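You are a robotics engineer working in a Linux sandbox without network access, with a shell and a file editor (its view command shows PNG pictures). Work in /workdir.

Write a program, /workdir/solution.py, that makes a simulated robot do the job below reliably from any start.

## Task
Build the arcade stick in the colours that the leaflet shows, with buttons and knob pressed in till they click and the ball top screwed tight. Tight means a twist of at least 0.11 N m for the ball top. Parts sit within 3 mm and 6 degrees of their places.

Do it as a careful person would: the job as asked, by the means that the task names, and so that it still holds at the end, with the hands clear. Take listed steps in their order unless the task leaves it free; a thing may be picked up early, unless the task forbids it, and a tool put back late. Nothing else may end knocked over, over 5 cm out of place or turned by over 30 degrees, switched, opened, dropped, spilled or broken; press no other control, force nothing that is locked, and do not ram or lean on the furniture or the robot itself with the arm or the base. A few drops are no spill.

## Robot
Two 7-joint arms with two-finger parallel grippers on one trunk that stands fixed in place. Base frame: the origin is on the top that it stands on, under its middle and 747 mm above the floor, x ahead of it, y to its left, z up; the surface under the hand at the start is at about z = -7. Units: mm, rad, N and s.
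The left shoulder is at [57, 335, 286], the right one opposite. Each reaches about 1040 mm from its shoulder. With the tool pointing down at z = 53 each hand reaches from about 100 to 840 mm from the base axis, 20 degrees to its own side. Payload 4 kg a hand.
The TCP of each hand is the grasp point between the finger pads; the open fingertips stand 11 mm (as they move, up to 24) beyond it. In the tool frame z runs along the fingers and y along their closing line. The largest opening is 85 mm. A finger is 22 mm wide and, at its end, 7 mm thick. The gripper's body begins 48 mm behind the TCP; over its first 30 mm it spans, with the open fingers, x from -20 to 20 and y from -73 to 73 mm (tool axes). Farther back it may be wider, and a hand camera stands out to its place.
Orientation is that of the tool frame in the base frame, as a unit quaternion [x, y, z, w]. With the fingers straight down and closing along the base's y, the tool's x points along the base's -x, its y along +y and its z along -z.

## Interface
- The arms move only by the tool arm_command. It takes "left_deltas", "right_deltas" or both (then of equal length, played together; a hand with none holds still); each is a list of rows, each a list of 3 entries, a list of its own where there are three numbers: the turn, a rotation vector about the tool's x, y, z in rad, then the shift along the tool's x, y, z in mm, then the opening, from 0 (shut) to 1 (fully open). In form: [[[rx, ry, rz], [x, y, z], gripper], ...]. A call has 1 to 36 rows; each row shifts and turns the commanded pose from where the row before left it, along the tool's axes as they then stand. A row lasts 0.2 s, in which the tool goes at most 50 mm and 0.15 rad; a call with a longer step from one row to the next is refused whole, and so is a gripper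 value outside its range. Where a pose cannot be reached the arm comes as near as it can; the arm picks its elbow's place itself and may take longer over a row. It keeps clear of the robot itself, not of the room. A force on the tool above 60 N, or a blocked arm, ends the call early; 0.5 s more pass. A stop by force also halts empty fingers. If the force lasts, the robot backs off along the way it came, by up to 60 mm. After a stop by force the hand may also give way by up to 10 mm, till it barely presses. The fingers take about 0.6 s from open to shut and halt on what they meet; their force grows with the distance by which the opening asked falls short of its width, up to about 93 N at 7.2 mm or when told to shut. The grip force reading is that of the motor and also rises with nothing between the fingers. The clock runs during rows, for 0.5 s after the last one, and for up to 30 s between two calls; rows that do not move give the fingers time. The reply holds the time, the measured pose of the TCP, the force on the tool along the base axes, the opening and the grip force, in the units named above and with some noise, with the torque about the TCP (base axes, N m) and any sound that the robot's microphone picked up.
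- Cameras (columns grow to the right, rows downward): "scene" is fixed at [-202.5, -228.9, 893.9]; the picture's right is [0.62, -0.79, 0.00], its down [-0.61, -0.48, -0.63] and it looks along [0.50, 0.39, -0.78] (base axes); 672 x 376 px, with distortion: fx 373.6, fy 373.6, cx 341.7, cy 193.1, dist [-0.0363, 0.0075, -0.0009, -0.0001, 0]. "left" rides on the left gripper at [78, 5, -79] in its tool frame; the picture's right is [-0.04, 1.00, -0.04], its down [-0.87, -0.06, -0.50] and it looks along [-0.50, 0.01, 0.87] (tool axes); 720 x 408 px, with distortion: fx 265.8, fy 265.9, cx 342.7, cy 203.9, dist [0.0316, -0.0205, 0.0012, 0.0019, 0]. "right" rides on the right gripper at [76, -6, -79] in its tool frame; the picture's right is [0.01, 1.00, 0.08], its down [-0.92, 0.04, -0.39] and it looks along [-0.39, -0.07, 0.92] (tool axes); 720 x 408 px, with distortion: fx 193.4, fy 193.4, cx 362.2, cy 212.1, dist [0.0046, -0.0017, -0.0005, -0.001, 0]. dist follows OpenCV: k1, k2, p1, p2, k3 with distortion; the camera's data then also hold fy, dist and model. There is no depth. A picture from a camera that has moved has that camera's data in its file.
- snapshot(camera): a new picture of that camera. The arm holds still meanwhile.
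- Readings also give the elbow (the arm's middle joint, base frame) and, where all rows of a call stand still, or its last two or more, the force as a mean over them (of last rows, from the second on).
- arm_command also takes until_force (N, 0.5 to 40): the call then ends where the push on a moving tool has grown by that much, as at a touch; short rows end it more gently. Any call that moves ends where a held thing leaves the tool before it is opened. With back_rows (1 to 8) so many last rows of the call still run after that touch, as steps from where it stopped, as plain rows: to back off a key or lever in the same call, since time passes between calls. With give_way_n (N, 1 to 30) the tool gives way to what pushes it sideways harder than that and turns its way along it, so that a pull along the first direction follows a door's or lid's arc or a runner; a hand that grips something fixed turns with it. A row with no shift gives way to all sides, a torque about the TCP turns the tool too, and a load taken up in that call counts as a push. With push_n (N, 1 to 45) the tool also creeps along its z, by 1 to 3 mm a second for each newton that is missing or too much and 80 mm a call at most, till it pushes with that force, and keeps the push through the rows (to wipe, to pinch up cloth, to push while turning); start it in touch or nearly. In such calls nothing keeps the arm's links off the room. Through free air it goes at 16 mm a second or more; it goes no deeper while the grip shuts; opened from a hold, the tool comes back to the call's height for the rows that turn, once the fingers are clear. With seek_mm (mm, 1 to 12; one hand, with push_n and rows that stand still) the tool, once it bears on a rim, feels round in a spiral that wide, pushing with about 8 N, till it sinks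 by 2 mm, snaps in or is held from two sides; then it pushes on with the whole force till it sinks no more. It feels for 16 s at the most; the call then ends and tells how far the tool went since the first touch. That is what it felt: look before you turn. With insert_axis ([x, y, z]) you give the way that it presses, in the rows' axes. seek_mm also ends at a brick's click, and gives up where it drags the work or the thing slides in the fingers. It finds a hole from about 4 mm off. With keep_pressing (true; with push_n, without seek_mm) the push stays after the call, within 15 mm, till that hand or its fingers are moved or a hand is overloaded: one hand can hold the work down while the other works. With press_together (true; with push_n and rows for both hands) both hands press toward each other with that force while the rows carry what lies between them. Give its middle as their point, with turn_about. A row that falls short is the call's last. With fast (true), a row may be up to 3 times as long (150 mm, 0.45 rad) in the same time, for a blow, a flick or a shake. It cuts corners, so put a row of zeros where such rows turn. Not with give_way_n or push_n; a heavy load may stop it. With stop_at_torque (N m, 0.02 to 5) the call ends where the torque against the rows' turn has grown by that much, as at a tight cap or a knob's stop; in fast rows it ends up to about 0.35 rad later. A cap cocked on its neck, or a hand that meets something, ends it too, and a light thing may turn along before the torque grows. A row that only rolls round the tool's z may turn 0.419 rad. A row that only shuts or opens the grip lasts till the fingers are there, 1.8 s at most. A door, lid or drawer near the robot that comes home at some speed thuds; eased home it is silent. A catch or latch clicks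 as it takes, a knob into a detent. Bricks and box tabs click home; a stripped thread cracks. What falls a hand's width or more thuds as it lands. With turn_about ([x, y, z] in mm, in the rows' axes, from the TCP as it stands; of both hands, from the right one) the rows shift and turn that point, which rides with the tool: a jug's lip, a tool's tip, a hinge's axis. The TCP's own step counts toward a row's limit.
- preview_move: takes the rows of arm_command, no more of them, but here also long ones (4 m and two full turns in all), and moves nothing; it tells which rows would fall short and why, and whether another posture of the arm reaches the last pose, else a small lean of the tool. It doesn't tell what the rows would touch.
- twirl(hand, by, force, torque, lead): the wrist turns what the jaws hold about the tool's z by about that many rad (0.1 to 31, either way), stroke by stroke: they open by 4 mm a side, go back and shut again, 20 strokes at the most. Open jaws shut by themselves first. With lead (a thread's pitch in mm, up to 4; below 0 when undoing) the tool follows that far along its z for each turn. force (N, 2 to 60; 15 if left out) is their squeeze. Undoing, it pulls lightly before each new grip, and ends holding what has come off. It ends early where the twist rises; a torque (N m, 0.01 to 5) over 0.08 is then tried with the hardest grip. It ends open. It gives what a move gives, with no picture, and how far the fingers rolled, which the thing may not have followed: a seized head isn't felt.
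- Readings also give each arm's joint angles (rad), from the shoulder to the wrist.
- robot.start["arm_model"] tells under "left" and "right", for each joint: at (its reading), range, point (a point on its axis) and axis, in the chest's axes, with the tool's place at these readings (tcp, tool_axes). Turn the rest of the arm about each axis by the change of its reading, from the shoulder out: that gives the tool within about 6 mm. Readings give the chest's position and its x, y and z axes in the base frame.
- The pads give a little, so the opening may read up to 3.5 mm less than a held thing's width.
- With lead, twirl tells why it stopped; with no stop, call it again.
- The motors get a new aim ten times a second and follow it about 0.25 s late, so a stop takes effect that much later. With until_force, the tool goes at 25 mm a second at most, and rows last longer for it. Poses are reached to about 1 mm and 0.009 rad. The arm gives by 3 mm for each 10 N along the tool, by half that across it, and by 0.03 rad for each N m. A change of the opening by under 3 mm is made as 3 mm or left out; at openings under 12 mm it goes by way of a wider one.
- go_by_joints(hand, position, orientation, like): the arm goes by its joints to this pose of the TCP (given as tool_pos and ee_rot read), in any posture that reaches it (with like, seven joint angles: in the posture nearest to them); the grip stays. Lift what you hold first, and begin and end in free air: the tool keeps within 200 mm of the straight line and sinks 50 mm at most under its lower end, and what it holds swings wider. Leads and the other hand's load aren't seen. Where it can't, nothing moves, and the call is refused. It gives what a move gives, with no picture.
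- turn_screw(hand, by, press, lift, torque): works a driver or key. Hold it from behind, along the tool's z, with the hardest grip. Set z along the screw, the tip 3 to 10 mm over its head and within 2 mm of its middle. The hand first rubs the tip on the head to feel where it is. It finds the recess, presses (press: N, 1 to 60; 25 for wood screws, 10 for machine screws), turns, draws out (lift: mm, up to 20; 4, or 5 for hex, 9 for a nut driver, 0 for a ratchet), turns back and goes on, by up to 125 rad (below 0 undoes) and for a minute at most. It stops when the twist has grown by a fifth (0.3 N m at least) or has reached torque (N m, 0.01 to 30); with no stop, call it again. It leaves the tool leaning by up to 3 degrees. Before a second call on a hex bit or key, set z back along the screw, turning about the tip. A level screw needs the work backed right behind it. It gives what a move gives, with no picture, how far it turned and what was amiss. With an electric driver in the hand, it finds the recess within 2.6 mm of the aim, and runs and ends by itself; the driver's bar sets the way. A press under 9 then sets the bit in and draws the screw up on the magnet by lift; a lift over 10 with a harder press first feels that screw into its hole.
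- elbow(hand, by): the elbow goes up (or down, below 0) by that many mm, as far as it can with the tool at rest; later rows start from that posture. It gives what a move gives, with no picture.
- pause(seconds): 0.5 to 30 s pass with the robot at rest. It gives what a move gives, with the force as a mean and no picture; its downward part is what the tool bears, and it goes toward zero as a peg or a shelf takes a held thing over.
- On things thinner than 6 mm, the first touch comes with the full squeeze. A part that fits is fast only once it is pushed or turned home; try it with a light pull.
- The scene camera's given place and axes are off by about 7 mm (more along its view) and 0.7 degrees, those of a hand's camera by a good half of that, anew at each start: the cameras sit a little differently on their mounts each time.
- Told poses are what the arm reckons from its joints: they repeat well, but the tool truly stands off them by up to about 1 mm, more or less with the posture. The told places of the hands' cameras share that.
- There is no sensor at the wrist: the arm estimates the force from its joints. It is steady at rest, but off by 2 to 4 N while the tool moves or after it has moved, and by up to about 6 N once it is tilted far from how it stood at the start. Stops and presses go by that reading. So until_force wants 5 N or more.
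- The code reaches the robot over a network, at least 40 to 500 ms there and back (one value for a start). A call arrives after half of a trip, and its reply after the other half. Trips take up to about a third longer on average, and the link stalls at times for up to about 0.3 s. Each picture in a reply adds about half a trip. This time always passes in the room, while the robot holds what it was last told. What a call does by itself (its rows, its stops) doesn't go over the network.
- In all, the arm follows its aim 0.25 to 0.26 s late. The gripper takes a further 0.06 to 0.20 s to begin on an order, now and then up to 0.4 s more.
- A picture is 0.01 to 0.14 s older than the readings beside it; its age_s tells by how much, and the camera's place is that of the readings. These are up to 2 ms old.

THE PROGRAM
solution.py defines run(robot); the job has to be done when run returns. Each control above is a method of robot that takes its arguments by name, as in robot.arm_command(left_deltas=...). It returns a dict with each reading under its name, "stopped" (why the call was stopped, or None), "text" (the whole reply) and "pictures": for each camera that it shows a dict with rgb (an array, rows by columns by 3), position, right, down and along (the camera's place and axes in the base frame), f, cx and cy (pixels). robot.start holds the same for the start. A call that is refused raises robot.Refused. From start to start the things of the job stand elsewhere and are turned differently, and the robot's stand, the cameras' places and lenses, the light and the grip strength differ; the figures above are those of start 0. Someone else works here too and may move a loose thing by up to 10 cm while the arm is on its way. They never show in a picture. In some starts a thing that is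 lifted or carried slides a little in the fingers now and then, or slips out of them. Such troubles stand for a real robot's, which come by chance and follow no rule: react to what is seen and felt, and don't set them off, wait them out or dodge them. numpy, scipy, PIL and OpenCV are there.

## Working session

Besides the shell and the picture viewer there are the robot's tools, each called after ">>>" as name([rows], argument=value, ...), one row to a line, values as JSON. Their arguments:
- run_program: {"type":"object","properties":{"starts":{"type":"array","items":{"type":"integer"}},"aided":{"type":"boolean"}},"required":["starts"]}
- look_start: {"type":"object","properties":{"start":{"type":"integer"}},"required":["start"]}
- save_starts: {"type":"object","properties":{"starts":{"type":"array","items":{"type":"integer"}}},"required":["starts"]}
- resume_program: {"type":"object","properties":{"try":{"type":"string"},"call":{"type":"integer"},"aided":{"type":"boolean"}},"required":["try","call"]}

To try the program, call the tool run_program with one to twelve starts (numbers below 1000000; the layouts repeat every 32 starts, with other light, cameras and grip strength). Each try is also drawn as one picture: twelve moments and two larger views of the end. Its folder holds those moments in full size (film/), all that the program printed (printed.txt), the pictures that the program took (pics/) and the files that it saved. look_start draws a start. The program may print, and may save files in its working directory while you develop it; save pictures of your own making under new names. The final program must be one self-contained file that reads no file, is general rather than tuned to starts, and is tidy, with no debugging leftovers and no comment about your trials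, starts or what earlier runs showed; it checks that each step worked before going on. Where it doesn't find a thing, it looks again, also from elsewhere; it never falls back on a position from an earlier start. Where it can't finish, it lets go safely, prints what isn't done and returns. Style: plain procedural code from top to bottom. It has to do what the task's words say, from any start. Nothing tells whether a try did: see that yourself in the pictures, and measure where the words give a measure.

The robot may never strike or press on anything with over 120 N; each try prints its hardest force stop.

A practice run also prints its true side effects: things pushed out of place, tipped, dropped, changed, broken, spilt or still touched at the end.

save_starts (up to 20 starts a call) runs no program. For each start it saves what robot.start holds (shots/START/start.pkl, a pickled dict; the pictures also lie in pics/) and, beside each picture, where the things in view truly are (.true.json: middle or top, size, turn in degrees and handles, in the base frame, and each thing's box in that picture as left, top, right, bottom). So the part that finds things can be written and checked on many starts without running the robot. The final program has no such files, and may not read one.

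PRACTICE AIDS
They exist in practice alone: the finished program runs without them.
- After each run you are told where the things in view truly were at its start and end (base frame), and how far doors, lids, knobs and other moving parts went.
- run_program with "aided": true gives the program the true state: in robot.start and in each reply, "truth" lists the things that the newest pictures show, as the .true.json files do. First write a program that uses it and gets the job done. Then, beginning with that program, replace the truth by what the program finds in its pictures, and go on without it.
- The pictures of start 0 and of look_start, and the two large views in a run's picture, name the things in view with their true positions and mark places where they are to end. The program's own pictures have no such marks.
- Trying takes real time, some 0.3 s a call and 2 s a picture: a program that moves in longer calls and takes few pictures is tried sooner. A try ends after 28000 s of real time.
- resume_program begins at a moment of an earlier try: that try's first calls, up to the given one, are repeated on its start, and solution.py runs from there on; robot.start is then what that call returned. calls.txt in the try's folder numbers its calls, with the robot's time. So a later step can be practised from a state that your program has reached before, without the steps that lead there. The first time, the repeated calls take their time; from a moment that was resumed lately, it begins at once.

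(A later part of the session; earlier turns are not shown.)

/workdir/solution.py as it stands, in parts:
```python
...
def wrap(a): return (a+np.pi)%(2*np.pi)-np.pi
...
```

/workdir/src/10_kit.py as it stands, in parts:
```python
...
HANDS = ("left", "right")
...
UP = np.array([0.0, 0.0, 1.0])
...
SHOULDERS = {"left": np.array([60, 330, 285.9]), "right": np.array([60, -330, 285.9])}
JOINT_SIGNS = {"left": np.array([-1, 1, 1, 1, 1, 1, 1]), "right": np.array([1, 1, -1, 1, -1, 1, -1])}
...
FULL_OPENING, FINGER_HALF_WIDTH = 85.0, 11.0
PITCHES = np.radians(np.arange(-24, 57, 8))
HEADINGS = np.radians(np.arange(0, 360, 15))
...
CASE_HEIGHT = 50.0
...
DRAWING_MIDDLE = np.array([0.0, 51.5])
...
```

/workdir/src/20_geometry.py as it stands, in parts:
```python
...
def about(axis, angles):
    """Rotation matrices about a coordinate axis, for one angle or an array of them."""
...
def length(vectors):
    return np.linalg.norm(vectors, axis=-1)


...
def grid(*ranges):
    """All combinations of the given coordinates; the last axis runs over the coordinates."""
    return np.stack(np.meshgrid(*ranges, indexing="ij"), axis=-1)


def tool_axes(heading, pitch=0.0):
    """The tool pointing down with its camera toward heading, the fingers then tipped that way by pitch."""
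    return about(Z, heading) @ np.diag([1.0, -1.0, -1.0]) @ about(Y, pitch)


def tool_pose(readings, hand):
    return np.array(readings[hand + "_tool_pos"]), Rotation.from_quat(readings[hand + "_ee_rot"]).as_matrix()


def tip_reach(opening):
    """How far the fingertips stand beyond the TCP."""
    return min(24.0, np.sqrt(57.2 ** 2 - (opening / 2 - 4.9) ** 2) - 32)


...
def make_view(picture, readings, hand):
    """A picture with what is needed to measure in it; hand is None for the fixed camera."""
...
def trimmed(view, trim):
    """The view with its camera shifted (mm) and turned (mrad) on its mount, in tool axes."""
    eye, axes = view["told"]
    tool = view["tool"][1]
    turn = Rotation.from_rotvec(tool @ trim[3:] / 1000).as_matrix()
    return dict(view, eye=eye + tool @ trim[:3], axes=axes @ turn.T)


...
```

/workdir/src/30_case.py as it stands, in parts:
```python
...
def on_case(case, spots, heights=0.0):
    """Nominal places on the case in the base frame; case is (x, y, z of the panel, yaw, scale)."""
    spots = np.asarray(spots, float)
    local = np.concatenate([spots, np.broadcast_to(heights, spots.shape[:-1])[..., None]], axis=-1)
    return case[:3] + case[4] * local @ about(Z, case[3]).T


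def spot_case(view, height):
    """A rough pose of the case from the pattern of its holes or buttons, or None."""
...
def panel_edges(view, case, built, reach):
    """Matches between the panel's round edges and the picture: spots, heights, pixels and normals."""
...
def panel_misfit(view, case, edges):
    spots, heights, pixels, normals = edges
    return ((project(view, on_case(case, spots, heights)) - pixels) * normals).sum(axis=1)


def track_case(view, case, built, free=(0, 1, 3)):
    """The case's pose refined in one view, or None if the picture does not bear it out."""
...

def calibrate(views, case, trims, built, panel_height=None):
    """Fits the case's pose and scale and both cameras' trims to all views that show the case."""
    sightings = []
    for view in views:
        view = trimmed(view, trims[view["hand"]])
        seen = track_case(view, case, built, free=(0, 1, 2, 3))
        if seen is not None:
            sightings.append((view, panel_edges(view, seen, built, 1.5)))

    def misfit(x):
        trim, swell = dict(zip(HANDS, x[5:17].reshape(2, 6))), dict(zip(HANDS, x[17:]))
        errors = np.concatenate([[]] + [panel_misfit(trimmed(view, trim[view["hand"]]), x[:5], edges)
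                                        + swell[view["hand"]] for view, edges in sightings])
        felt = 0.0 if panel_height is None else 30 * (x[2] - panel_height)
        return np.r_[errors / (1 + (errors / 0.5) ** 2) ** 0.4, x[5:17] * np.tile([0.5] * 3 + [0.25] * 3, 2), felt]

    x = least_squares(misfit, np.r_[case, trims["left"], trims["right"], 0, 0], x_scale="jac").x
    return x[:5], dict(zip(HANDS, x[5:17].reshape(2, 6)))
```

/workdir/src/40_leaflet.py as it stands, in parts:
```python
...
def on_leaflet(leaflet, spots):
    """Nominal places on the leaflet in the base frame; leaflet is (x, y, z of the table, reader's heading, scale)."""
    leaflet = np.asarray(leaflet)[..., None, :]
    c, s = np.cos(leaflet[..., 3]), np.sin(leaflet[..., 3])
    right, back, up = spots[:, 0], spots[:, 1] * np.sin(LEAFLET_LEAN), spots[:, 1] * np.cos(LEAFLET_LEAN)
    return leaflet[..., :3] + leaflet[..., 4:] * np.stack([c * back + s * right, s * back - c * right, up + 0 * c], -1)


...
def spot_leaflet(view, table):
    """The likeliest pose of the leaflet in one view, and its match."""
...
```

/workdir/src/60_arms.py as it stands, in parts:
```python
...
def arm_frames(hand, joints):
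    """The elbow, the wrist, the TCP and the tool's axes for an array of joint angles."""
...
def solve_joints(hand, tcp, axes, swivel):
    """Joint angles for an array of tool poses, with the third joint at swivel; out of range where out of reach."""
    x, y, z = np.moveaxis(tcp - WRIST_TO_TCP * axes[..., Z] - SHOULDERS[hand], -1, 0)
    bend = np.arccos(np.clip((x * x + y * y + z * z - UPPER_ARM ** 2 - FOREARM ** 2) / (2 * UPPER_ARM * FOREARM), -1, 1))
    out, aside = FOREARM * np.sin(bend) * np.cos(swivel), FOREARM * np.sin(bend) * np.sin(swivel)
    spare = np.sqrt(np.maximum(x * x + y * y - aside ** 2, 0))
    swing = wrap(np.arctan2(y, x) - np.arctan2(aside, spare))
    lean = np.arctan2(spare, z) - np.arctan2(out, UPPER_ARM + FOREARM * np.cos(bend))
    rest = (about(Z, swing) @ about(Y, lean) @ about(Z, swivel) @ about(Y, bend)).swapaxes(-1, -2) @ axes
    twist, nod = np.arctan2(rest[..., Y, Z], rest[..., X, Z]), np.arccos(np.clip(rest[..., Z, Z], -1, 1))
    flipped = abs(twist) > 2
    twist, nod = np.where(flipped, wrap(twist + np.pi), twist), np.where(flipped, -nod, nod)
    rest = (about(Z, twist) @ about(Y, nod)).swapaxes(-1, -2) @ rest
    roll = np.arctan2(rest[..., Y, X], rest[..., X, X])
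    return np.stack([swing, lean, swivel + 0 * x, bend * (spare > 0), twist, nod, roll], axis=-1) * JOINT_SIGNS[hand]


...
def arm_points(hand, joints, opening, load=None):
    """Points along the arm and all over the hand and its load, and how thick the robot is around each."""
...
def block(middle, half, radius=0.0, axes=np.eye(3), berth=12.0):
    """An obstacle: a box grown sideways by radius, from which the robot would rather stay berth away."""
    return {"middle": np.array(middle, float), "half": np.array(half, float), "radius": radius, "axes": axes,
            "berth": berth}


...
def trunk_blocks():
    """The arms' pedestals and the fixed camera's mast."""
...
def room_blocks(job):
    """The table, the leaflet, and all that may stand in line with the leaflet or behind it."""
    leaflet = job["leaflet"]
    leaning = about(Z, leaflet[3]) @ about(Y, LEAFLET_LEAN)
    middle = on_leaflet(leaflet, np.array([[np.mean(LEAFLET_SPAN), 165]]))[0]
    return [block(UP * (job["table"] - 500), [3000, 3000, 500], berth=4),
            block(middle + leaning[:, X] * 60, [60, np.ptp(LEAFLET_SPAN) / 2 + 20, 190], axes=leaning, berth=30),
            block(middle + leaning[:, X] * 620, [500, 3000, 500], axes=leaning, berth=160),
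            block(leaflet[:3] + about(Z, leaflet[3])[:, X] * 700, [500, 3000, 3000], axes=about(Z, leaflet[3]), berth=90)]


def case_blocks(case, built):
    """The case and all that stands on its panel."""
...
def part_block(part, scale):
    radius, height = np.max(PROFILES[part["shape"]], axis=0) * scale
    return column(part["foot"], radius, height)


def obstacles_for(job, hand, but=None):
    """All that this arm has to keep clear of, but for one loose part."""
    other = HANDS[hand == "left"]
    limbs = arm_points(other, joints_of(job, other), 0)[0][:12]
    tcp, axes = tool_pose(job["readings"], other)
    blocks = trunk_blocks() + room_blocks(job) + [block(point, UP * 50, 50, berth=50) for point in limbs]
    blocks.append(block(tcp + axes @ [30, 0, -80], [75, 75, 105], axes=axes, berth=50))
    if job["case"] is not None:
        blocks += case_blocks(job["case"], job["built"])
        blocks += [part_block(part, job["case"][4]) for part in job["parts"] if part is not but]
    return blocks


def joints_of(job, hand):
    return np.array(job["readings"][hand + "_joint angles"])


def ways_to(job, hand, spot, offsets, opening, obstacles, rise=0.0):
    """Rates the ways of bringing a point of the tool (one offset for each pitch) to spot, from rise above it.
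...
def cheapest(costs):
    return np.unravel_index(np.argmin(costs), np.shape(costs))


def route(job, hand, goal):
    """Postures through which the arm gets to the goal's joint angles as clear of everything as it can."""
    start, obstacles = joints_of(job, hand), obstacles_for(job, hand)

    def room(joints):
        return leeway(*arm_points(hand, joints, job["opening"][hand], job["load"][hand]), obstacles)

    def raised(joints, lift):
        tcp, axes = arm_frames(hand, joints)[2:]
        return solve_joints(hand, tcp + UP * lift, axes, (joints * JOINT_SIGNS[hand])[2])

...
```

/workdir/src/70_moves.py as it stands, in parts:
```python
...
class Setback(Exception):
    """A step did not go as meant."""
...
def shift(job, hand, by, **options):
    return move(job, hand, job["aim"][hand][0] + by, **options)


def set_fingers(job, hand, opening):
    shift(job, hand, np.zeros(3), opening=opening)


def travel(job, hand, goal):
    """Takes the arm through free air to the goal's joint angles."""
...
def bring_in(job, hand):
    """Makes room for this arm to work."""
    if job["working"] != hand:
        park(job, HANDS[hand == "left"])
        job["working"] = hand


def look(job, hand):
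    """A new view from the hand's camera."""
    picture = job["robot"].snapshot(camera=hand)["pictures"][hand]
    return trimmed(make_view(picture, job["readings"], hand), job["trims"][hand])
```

```bash
cd /workdir && python3 - <<'EOF'
p='src/30_case.py'; s=open(p).read()
a=s.index('def calibrate')
s=s[:a]+'''def calibrate(views, case, trim, panel_height=None):
    """Fits the empty case's pose and scale and one camera's trim to all of that camera's views of the case."""
    sightings = []
    for view in views:
        view = trimmed(view, trim)
        seen = track_case(view, case, (), free=(0, 1, 2, 3))
        if seen is not None:
            sightings.append((view, panel_edges(view, seen, (), 1.5)))

    def misfit(x):
        pose, mount, swell = x[:5], x[5:11], x[11]
        errors = np.concatenate([[]] + [panel_misfit(trimmed(view, mount), pose, edges) + swell for view, edges in sightings])
        felt = 0.0 if panel_height is None else 30 * (pose[Z] - panel_height)
        return np.r_[errors / (1 + (errors / 0.5) ** 2) ** 0.4, 0.5 * mount[:3], 0.25 * mount[3:], felt]

    x = least_squares(misfit, np.r_[case, trim, 0], x_scale="jac").x
    return x[:5], x[5:11]


'''
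open(p,'w').write(s)
p='src/60_arms.py'; s=open(p).read()
s=s.replace('''    leaflet = job["leaflet"]
    leaning''','''    leaflet, table = job["leaflet"], block(UP * (job["table"] - 500), [3000, 3000, 500], berth=4)
    if leaflet is None:
        return [table]
    leaning''').replace('''    return [block(UP * (job["table"] - 500), [3000, 3000, 500], berth=4),
''','''    return [table,
''')
open(p,'w').write(s)
p='src/10_kit.py'; s=open(p).read()
s=s.replace('PITCHES =','SIGHT_LINE = np.array([-0.24, 0.0, 0.97])\nPITCHES =')
open(p,'w').write(s)
EOF
cat >> src/70_moves.py <<'EOF'
def viewpoint(job, hand, target, distance, heading, pitch):
    """The cost and joint angles of the best pose for seeing target from about this distance and direction."""
    offset = job["eyes"][hand] + distance * SIGHT_LINE
    costs, joints = ways_to(job, hand, target, offset, FULL_OPENING, fixed_blocks(job))
    costs = costs + 3 * (PITCHES[:, None] - pitch) ** 2 + 0.3 * wrap(HEADINGS - heading) ** 2
    return costs.min(), joints[cheapest(costs)]


def look_at(job, hand, target, distance, heading, pitch=0.15):
    """A view of the target, in a list that is empty if the arm cannot get there."""
    cost, joints = viewpoint(job, hand, target, distance, heading, pitch)
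    if cost == np.inf:
        return []
    bring_in(job, hand)
    travel(job, hand, joints)
    return [look(job, hand)]


def fingertip_corners():
    """For each pitch, the point of the shut fingertips that meets a level face first."""
    return np.c_[-FINGER_HALF_WIDTH * np.sign(PITCHES), 0 * PITCHES, 0 * PITCHES + tip_reach(0)]


EOF
python3 - <<'EOF'
p='/workdir/src/60_arms.py'; s=open(p).read()
a=s.index('def obstacles_for'); b=s.index('def joints_of')
s=s[:a]+'''def fixed_blocks(job, but=None):
    """All that stands still, but for one loose part."""
    blocks = trunk_blocks() + room_blocks(job)
    if job["case"] is not None:
        blocks += case_blocks(job["case"], job["built"])
        blocks += [part_block(part, job["case"][4]) for part in job["parts"] if part is not but]
    return blocks


def arm_blocks(job, hand):
    points, thickness = arm_points(hand, joints_of(job, hand), 0)
    tcp, axes = tool_pose(job["readings"], hand)
    return ([block(point, UP * 50, 50, berth=50) for point in points[thickness > 0]]
            + [block(tcp + axes @ [30, 0, -80], [75, 75, 105], axes=axes, berth=50)])


def other(hand):
    return HANDS[hand == "left"]


'''+s[b:]
s=s.replace('obstacles_for(job, hand)','fixed_blocks(job) + arm_blocks(job, other(hand))')
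open(p,'w').write(s)
p='/workdir/src/70_moves.py'; s=open(p).read()
s=s.replace('HANDS[hand == "left"]','other(hand)')
open(p,'w').write(s)
EOF
cat > src/80_survey.py <<'EOF'
# ---------------------------------------------------------------- taking stock

def glance(job, hand, nod):
    """A view outward with the arm drawn in, which is safe before anything of the room is known."""
    wrist = arm_frames(hand, joints_of(job, hand))[1] - SHOULDERS[hand]
    travel(job, hand, np.array([np.arctan2(wrist[Y], wrist[X]), -0.3, 0, 1.95, 0, nod, 0]) * JOINT_SIGNS[hand])
    return look(job, hand)


def find_leaflet(job):
    fits = [spot_leaflet(view, job["table"]) for view in job["views"]]
    for hand, nod in [(hand, nod) for nod in (1.0, 0.75) for hand in HANDS]:
        if max(match for _, match in fits) > 0.82:
            break
        job["views"].append(glance(job, hand, nod))
        fits.append(spot_leaflet(job["views"][-1], job["table"]))
    leaflet, match = max(fits, key=lambda fit: fit[1])
    if match < 0.65:
        raise Setback("the leaflet was not found")
    job["leaflet"] = leaflet


def survey(job, distance=380.0, turn=0.0):
    """Views of the whole table in front of the leaflet, each by the arm that gets there better."""
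    leaflet = job["leaflet"]
    rights = (-560, -300, -40, 220, 460)
    spots = [(-90, -right, 0) for right in rights] + [(-360, -right, 0) for right in rights[::-1]]
    targets = leaflet[:3] + np.array(spots) @ about(Z, leaflet[3]).T
    costs = {hand: np.array([viewpoint(job, hand, target, distance, leaflet[3] + turn, 0.15)[0] for target in targets])
             for hand in HANDS}
    views = []
    for hand in sorted(HANDS, key=lambda hand: hand != job["working"]):
        for target in targets[(costs[hand] <= costs[other(hand)]) & (costs[hand] < 4)]:
            views += look_at(job, hand, target, distance, leaflet[3] + turn)
    return views


def find_case(job, views):
    """The pose of the case on which most of the views agree."""
    poses = [(view, spot_case(view, job["table"] + CASE_HEIGHT)) for view in views]
    poses = [track_case(view, pose, job["built"], free=(0, 1, 3, 4)) for view, pose in poses if pose is not None]
    poses = np.array([pose for pose in poses if pose is not None])
    if not len(poses):
        raise Setback("the case was not found")
    apart = length(poses[:, None, :2] - poses[:, :2]) + 100 * abs(wrap(poses[:, None, 3] - poses[:, 3]))
    return poses[np.minimum(apart, 30).sum(axis=1).argmin()]


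def feel_panel(job, hand):
    """The panel's height, by a light touch on a bare spot."""
    spot, corners = on_case(job["case"], [-45, -62]), fingertip_corners()
    costs, joints = ways_to(job, hand, spot + UP * 6, corners, 0, fixed_blocks(job), rise=50)
    choice = cheapest(costs + 5 * abs(PITCHES[:, None]))
    if costs[choice] == np.inf:
        return None
    set_fingers(job, hand, 0)
    travel(job, hand, joints[choice])
    shift(job, hand, -UP * 42, until_force=8)
    touched = shift(job, hand, -UP * 28, step=1.2, until_force=6)
    tcp, axes = tool_pose(job["readings"], hand)
    shift(job, hand, UP * 70)
    set_fingers(job, hand, FULL_OPENING)
    return (tcp + axes @ corners[choice[0]])[Z] if touched else None


def calibrate_camera(job, hand):
    """Measures the case, and on it how the hand's camera truly sits."""
    views = [view for view in job["views"] if view["hand"] == hand]
    toward = job["case"][:3] - SHOULDERS[hand]
    for turn, distance, pitch in ((-2.0, 200, 0.0), (-0.7, 270, 0.5), (0.7, 190, 0.3), (2.0, 230, 0.0)):
        views += look_at(job, hand, job["case"][:3], distance, np.arctan2(toward[Y], toward[X]) + turn, pitch)
    job["case"], trim = calibrate(views, find_case(job, views[-3:]), job["trims"][hand])
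    job["case"], job["trims"][hand] = calibrate(views, job["case"], trim, feel_panel(job, hand))
    job["table"] = job["case"][Z] - CASE_HEIGHT * job["case"][4]
    job["views"] = ([view for view in job["views"] if view["hand"] != hand]
                    + [trimmed(view, job["trims"][hand]) for view in views])


EOF
cat > src/99_run.py <<'EOF'
def run(robot):
    start = robot.start
    job = {"robot": robot, "readings": start, "heard": "", "working": None,
           "aim": {hand: tool_pose(start, hand) for hand in HANDS},
           "opening": dict.fromkeys(HANDS, FULL_OPENING), "load": dict.fromkeys(HANDS),
           "trims": dict.fromkeys(HANDS, np.zeros(6)),
           "table": -5.0, "leaflet": None, "case": None, "parts": [], "built": [],
           "views": [make_view(start["pictures"][hand or "scene"], start, hand) for hand in (*HANDS, None)]}
    job["eyes"] = {view["hand"]: (view["eye"] - view["tool"][0]) @ view["tool"][1] for view in job["views"][:2]}
    find_leaflet(job)
    job["views"] += survey(job)
    job["case"] = find_case(job, job["views"])
    for hand in sorted(HANDS, key=lambda hand: hand != job["working"]):
        calibrate_camera(job, hand)
        drawing = on_leaflet(job["leaflet"], DRAWING_MIDDLE[None])[0]
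        job["views"] += look_at(job, hand, drawing, 230, job["leaflet"][3], 0.8)
    return job
EOF
cat > dev/tail.py <<'EOF'

# ======== dev only ========
_run = run
def _fmt(x, d=0):
    if isinstance(x, dict):
        if 'robot' in x: return 'job'
        if 'slopes' in x: return 'view%s' % x.get('n', '')
        return '{' + ' '.join(f'{k}={_fmt(v, d+1)}' for k, v in x.items()) + '}'
    if isinstance(x, np.ndarray):
        return np.array2string(x, precision=2, suppress_small=True, max_line_width=999).replace('  ', ' ') if x.size <= 8 else 'arr'
    if isinstance(x, (list, tuple)):
        return '[' + ', '.join(_fmt(v, d+1) for v in x) + ']' if len(x) <= 4 or all(isinstance(v, str) for v in x) else f'list{len(x)}'
    if isinstance(x, float): return f'{x:.2f}'
    return str(x)
class _Rec:
    def __init__(s, robot):
        s.r = robot; s.start = robot.start; s.Refused = robot.Refused; s.calls = [('start', {}, robot.start)]
    def __getattr__(s, name):
        def call(**k):
            try: r = getattr(s.r, name)(**k)
            except s.Refused as e:
                print('   !refused', name, e, file=_LOG); raise
            s.calls.append((name, k, r))
            if name != 'snapshot':
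                h = k.get('hand') or ('left' if 'left_deltas' in k else 'right')
                o = {a: b for a, b in k.items() if a not in ('hand', 'position', 'like', 'orientation') and 'deltas' not in a}
                if h + '_tool_pos' in r:
                    print('  ' * _DEPTH[0] + f'#{len(s.calls)-1}', name[:5], h[0], _fmt(o) if o else '', r[h + '_tool_pos'], 'F', r[h + '_force'], 'w', r[h + '_width'], 't', r['t'], r.get('heard') or '', r['stopped'] or '', file=_LOG, flush=True)
            else: print('  ' * _DEPTH[0] + f'#{len(s.calls)-1} snap', k['camera'], file=_LOG)
            return r
        return call
_DEPTH = [0]; _STATES = []
def _trace(name):
    f = globals()[name]
    def g(*a, **k):
        import copy
        print('  ' * _DEPTH[0] + '>', name, ' '.join(_fmt(x) for x in a if _fmt(x) != 'job'), file=_LOG)
        _DEPTH[0] += 1
        try: r = f(*a, **k)
        except Exception as e:
            print('  ' * _DEPTH[0] + '!!', name, repr(e), file=_LOG); raise
        finally:
            _DEPTH[0] -= 1
            if a and isinstance(a[0], dict) and 'robot' in a[0]:
                _STATES.append((name, len(a[0]['robot'].calls), copy.deepcopy({k: v for k, v in a[0].items() if k not in ('robot', 'views', 'readings')})))
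        if r is not None: print('  ' * _DEPTH[0] + '<', name, _fmt(r), file=_LOG)
        return r
    globals()[name] = g
for _n in TRACED.split():
    if _n in globals(): _trace(_n)
def run(robot):
    global _LOG
    import traceback, pickle, time
    _LOG = open('log.txt', 'w'); rec = _Rec(robot); t = time.time()
    try: _run(rec)
    except Exception:
        traceback.print_exc(file=_LOG); print('CRASH', traceback.format_exc()[-300:])
    print('real', time.time() - t, 'cpu', time.process_time(), file=_LOG); _LOG.close()
    pickle.dump((rec.calls, _STATES), open('rec.pkl', 'wb'))
EOF
cat > dev/build.sh <<'EOF'
#!/bin/bash
# build.sh [final]
cd /workdir
cat src/[0-9]*.py > solution.py
if [ "$1" != final ]; then echo "TRACED = '$(cat dev/traced.txt | tr '\n' ' ')'" >> solution.py; cat dev/tail.py >> solution.py; [ -n "$1" ] && cat $1 >> solution.py; fi
python3 -m pyflakes solution.py 2>/dev/null | head; python3 -c "import ast;ast.parse(open('solution.py').read())"; wc -l solution.py
EOF
chmod +x dev/build.sh; echo "find_leaflet spot_leaflet survey find_case feel_panel calibrate_camera calibrate look_at park" > dev/traced.txt
cat > dev/fake.py <<'EOF'
# kinematic stand-in: checks that planning runs
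class Fake:
    class Refused(Exception): pass
    def __init__(s,n):
        s.start=pickle.load(open(f'shots/{n}/start.pkl','rb')); s.r=dict(s.start); s.n=0; s.travel=0; s.verbose=False
    def go_by_joints(s,hand,position,orientation,like):
        d=abs(np.array(like)-s.r[hand+'_joint angles']).max(); s.travel+=d; s.n+=1
        if s.verbose: print(hand,np.round(position),np.array(like))
        s.r=dict(s.r,**{hand+'_tool_pos':position,hand+'_ee_rot':orientation,hand+'_joint angles':like}); return s.r
    def snapshot(s,camera): return s.start
def fake_job(n):
    robot=Fake(n); start=robot.start
    job = {"robot": robot, "readings": start, "heard": "", "working": None,
           "aim": {hand: tool_pose(start, hand) for hand in HANDS},
           "opening": dict.fromkeys(HANDS, FULL_OPENING), "load": dict.fromkeys(HANDS),
           "trims": dict.fromkeys(HANDS, np.zeros(6)),
           "table": -5.0, "leaflet": None, "case": None, "parts": [], "built": [],
           "views": [make_view(start["pictures"][hand or "scene"], start, hand) for hand in (*HANDS, None)]}
    job["eyes"] = {view["hand"]: (view["eye"] - view["tool"][0]) @ view["tool"][1] for view in job["views"][:2]}
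    return job
EOF
dev/build.sh; python3 -c "
exec(open('dev/load.py').read());exec(open('dev/fake.py').read())
for s in (1,25):
    job=fake_job(s);job['robot'].verbose=True
    for h in HANDS: print(arm_frames(h,joints_of(job,h))[2]-job['aim'][h][0])
    t=time.time();find_leaflet(job);print(job['leaflet'],time.time()-t)
    t=time.time();survey(job);print(time.time()-t,job['robot'].travel)
"
```

```text
817 solution.py
[ 2.46 -0.37 -0.21]
[ -1.79 -12.5   -6.06]
[ 454.91 -282.61   -5.     -0.14    0.98] 2.9165244102478027
right [ 316. -455.  405.] [ 0.83 -0.34  0.82  1.71  0.33  1.54  1.54]
right [ 226. -575.  403.] [-0.37 -0.15  0.41  1.68  0.17  1.49  0.77]
right [  60. -663.  356.] [-1.57  0.05 -0.    1.65 -0.    1.44 -0.  ]
left [ 340. -227.  281.] [1.17 0.76 0.   0.81 0.13 1.51 1.97]
left [ 137. -110.  285.] [1.4  0.35 0.   1.5  0.   1.29 0.  ]
left [  75. -182.  281.] [1.62 0.48 0.   1.32 0.14 1.31 1.74]
left [459. 113. 313.] [0.56 0.34 0.   1.43 0.09 1.36 1.16]
left [398. 533. 339.] [-0.51  0.19  0.    1.54  0.05  1.4   0.58]
left [ 60. 663. 356.] [-1.57  0.05  0.    1.65  0.    1.44  0.  ]
right [ 355. -556.  336.] [-0.65  0.15  0.    1.6   0.    1.39  0.  ]
right [ 456. -223.  313.] [0.26 0.25 0.   1.55 0.   1.34 0.  ]
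right [230.  83. 285.] [ 1.18  0.35 -0.    1.5  -0.    1.29  0.  ]
right [381. 272. 275.] [ 1.18  0.84 -0.    0.72  0.22  1.42  2.21]
right [385.  37. 281.] [ 0.93  0.41 -0.    1.42  0.14  1.25  1.91]
right [ 451. -284.  290.] [ 0.12  0.18  0.    1.72  0.    1.18 -0.11]
right [ 310. -490.  281.] [-0.69 -0.05 -0.    2.01 -0.13  1.11 -2.14]
right [ 277. -722.  281.] [-1.15  0.31 -0.    1.58 -0.14  1.2  -1.94]
right [  10. -684.  281.] [-1.83  0.17 -0.    1.76 -0.14  1.24 -1.26]
right [   5. -463.  275.] [-2.3  -0.19 -0.    2.18 -0.15  1.4  -0.54]
right [ 192. -513.  284.] [-1.02 -0.03  0.    1.99 -0.06  1.36  0.08]
right [ 369. -263.  286.] [0.26 0.13 0.   1.8  0.04 1.32 0.69]
right [118.  75. 281.] [ 1.53  0.29 -0.    1.61  0.14  1.28  1.3 ]
right [141. 109. 285.] [ 1.39  0.35 -0.    1.5  -0.    1.29  0.  ]
right [227. 298. 277.] [ 1.25  0.89 -0.    0.57 -0.14  1.65  1.36]
1.7308554649353027 29.20995040657141
[-6.77 -1.1   3.  ]
[ 2.55 -0.47 -0.07]
[525.61  21.31  -5.    -0.74   1.05] 2.30159330368042
right [ 267. -160.  449.] [ 0.69 -0.1  -0.    1.5  -0.    1.74  0.  ]
right [ 323. -378.  449.] [-0.18 -0.1   0.    1.5   0.    1.74  0.  ]
right [ 193. -562.  449.] [-1.05 -0.1   0.    1.5   0.    1.74  0.  ]
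right [ -32. -582.  449.] [-1.92 -0.1  -0.    1.5  -0.    1.74  0.  ]
right [ -54. -643.  356.] [-1.92  0.05 -0.    1.65 -0.    1.44 -0.  ]
left [747. 552. 259.] [-0.46  0.9   0.    0.69 -0.36  1.33 -2.11]
left [644. 327. 279.] [-0.05  0.61  0.    1.1  -0.11  1.34 -2.29]
left [276. 322. 279.] [-0.15 -0.24  0.    2.16 -0.14  1.17 -1.89]
left [445. 510. 279.] [-0.54  0.28  0.    1.63 -0.15  1.2  -1.77]
left [581. 715. 272.] [-0.76  0.81  0.    0.78 -0.27  1.47 -1.84]
left [ 60. 663. 356.] [-1.57  0.05  0.    1.65  0.    1.44  0.  ]
right [ -32. -582.  449.] [-1.92 -0.1  -0.    1.5  -0.    1.74  0.  ]
right [ 211. -551.  449.] [-0.97 -0.1   0.    1.5   0.    1.74  0.  ]
right [ 328. -336.  449.] [-0.02 -0.1   0.    1.5   0.    1.74  0.  ]
right [ 221. -116.  449.] [ 0.92 -0.1  -0.    1.5  -0.    1.74  0.  ]
right [463. 134. 277.] [ 0.92  0.81 -0.    0.74  0.14  1.61  1.44]
right [287. -58. 277.] [ 0.99  0.17 -0.    1.79  0.15  1.22  1.31]
right [ 112. -196.  270.] [ 1.53 -0.18 -0.    2.19  0.15  1.38  0.52]
right [-134. -145.  449.] [ 2.38 -0.1  -0.    1.5  -0.    1.74  0.  ]
right [-122.  -75.  270.] [ 2.38  0.2  -0.    1.8   0.2   1.35  0.7 ]
right [-46. -84. 449.] [ 1.98 -0.1  -0.    1.5  -0.    1.74  0.  ]
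right [ 88. 125. 277.] [ 1.58  0.45 -0.    1.39  0.1   1.41  0.76]
2.3217413425445557 20.242755466767445
```

```bash
cd /workdir && python3 - <<'EOF'
p='src/80_survey.py'; s=open(p).read()
a=s.index('def survey'); b=s.index('def find_case')
s=s[:a]+'''def survey(job, distance=380.0, turn=0.0):
    """Views of the whole table in front of the leaflet, each taken by the nearer arm."""
    leaflet, targets, views = job["leaflet"], [], []
    for spot in grid([-90, -340], [560, 300, 40, -220, -440], [0]).reshape(-1, 3):
        target = np.maximum(leaflet[:3] + about(Z, leaflet[3]) @ spot, [170, -np.inf, -np.inf])
        if all(length(target - earlier) > 150 for earlier in targets):
            targets.append(target)
    for hand in sorted(HANDS, key=lambda hand: hand != job["working"]):
        own = [target for target in targets if nearer_hand(target) == hand]
        for target in sorted(own, key=lambda target: bearing(hand, target), reverse=(hand == "left") == bool(views)):
            views += look_at(job, hand, target, distance, leaflet[3] + turn)
    return views


'''+s[b:]
s=s.replace('''    wrist = arm_frames(hand, joints_of(job, hand))[1] - SHOULDERS[hand]
    travel(job, hand, np.array([np.arctan2(wrist[Y], wrist[X]), -0.3''','''    travel(job, hand, np.array([bearing(hand, job["aim"][hand][0]), -0.3''')
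s=s.replace('''    toward = job["case"][:3] - SHOULDERS[hand]
''','').replace('np.arctan2(toward[Y], toward[X]) + turn','bearing(hand, job["case"]) + turn')
open(p,'w').write(s)
p='src/60_arms.py'; s=open(p).read()
s=s.replace('''def joints_of''','''def nearer_hand(spot):
    return HANDS[int(spot[Y] < 0)]


def bearing(hand, spot):
    """The heading in which a spot lies from the arm's shoulder."""
    return np.arctan2(spot[Y] - SHOULDERS[hand][Y], spot[X] - SHOULDERS[hand][X])


def joints_of''')
open(p,'w').write(s)
EOF
dev/build.sh; python3 -c "
exec(open('dev/load.py').read());exec(open('dev/fake.py').read())
for s in (0,1,25):
    job=fake_job(s);job['robot'].verbose=s==25
    t=time.time();find_leaflet(job)
    t=time.time();v=survey(job);print(len(v),time.time()-t,job['robot'].travel)
"
```

```text
823 solution.py
10 0.8926351070404053 22.704923093790068
9 0.846398115158081 20.16439503812274
right [ 267. -160.  449.] [ 0.69 -0.1  -0.    1.5  -0.    1.74  0.  ]
right [ 323. -378.  449.] [-0.18 -0.1   0.    1.5   0.    1.74  0.  ]
right [ 193. -562.  449.] [-1.05 -0.1   0.    1.5   0.    1.74  0.  ]
right [ -32. -582.  449.] [-1.92 -0.1  -0.    1.5  -0.    1.74  0.  ]
right [ -54. -643.  356.] [-1.92  0.05 -0.    1.65 -0.    1.44 -0.  ]
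left [365. 208. 293.] [ 0.65  0.06  0.31  1.85 -0.04  1.22 -0.09]
left [146. 108. 279.] [ 1.33 -0.21  0.    2.15  0.11  1.11  2.29]
left [455. 174. 272.] [ 0.23  0.18  0.    1.82 -0.25  0.96 -2.2 ]
left [290. 309. 279.] [-0.08 -0.2   0.    2.14 -0.14  1.15 -1.96]
left [644. 327. 279.] [-0.05  0.61  0.    1.1  -0.11  1.34 -2.29]
left [747. 552. 259.] [-0.46  0.9   0.    0.69 -0.36  1.33 -2.11]
left [459. 496. 279.] [-0.49  0.29  0.    1.61 -0.14  1.2  -1.82]
left [596. 702. 272.] [-0.73  0.81  0.    0.77 -0.27  1.47 -1.87]
left [ 60. 663. 356.] [-1.57  0.05  0.    1.65  0.    1.44  0.  ]
right [ -32. -582.  449.] [-1.92 -0.1  -0.    1.5  -0.    1.74  0.  ]
right [ 216. -518.  385.] [-0.8  -0.11  0.    1.72  0.06  1.61  0.2 ]
right [ 267. -300.  325.] [ 0.32 -0.13  0.    1.94  0.12  1.48  0.4 ]
right [ 134. -181.  270.] [ 1.43 -0.14 -0.    2.16  0.17  1.35  0.6 ]
right [287. -58. 277.] [ 0.99  0.17 -0.    1.79  0.15  1.22  1.31]
9 1.2831780910491943 24.330795455887305
```

```bash
cd /workdir && sed -i 's/roll = np.arctan2(rest\[..., Y, X\], rest\[..., X, X\])/roll = np.arctan2(-rest[..., Y, X], -rest[..., X, X])/' src/60_arms.py && dev/build.sh; python3 -c "
exec(open('dev/load.py').read());exec(open('dev/fake.py').read())
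for h in HANDS:
  A=tool_axes(0.7,0.4);q=solve_joints(h,np.array([400.,0,50]),A,0.5);f=arm_frames(h,q);print(f[2],abs(f[3]-A).max())
for s in (0,1,25):
    job=fake_job(s);job['robot'].verbose=s==25
    t=time.time();find_leaflet(job)
    t=time.time();v=survey(job);print(len(v),time.time()-t,job['robot'].travel)
"
```

```text
823 solution.py
[400.  -0.  50.] 2.220446049250313e-16
[400.   0.  50.] 2.4461465456433514e-16
10 0.7831900119781494 11.32934656201031
9 0.7417728900909424 13.759406388795785
right [ 267. -160.  449.] [ 0.69 -0.1  -0.    1.5  -0.    1.74  0.  ]
right [ 323. -378.  449.] [-0.18 -0.1   0.    1.5   0.    1.74  0.  ]
right [ 193. -562.  449.] [-1.05 -0.1   0.    1.5   0.    1.74  0.  ]
right [ -32. -582.  449.] [-1.92 -0.1  -0.    1.5  -0.    1.74  0.  ]
right [ -54. -643.  356.] [-1.92  0.05 -0.    1.65 -0.    1.44 -0.  ]
left [151. 113. 279.] [ 1.25 -0.24  0.    2.16  0.07  1.09 -0.5 ]
left [468. 136. 279.] [ 0.41  0.28  0.    1.64 -0.06  1.1   0.4 ]
left [284. 305. 279.] [-0.03 -0.24  0.    2.17 -0.11  1.12  0.86]
left [644. 327. 279.] [-0.05  0.61  0.    1.1  -0.11  1.34  0.86]
left [769. 498. 272.] [-0.26  0.91  0.    0.58 -0.07  1.38  0.27]
left [459. 496. 279.] [-0.49  0.29  0.    1.61 -0.14  1.2   1.33]
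left [626. 675. 279.] [-0.6   0.87  0.    0.62 -0.11  1.56  0.85]
left [ 60. 663. 356.] [-1.57  0.05  0.    1.65  0.    1.44  0.  ]
right [ -32. -582.  449.] [-1.92 -0.1  -0.    1.5  -0.    1.74  0.  ]
right [ 196. -522.  392.] [-0.9  -0.17  0.    1.74  0.04  1.6  -0.74]
right [ 255. -332.  335.] [ 0.11 -0.24  0.    1.98  0.08  1.46 -1.48]
right [ 153. -215.  277.] [ 1.13 -0.31 -0.    2.22  0.12  1.32 -2.21]
right [282. -65. 277.] [ 1.    0.12 -0.    1.84  0.15  1.18 -1.58]
9 1.3157401084899902 17.382028518381006
```

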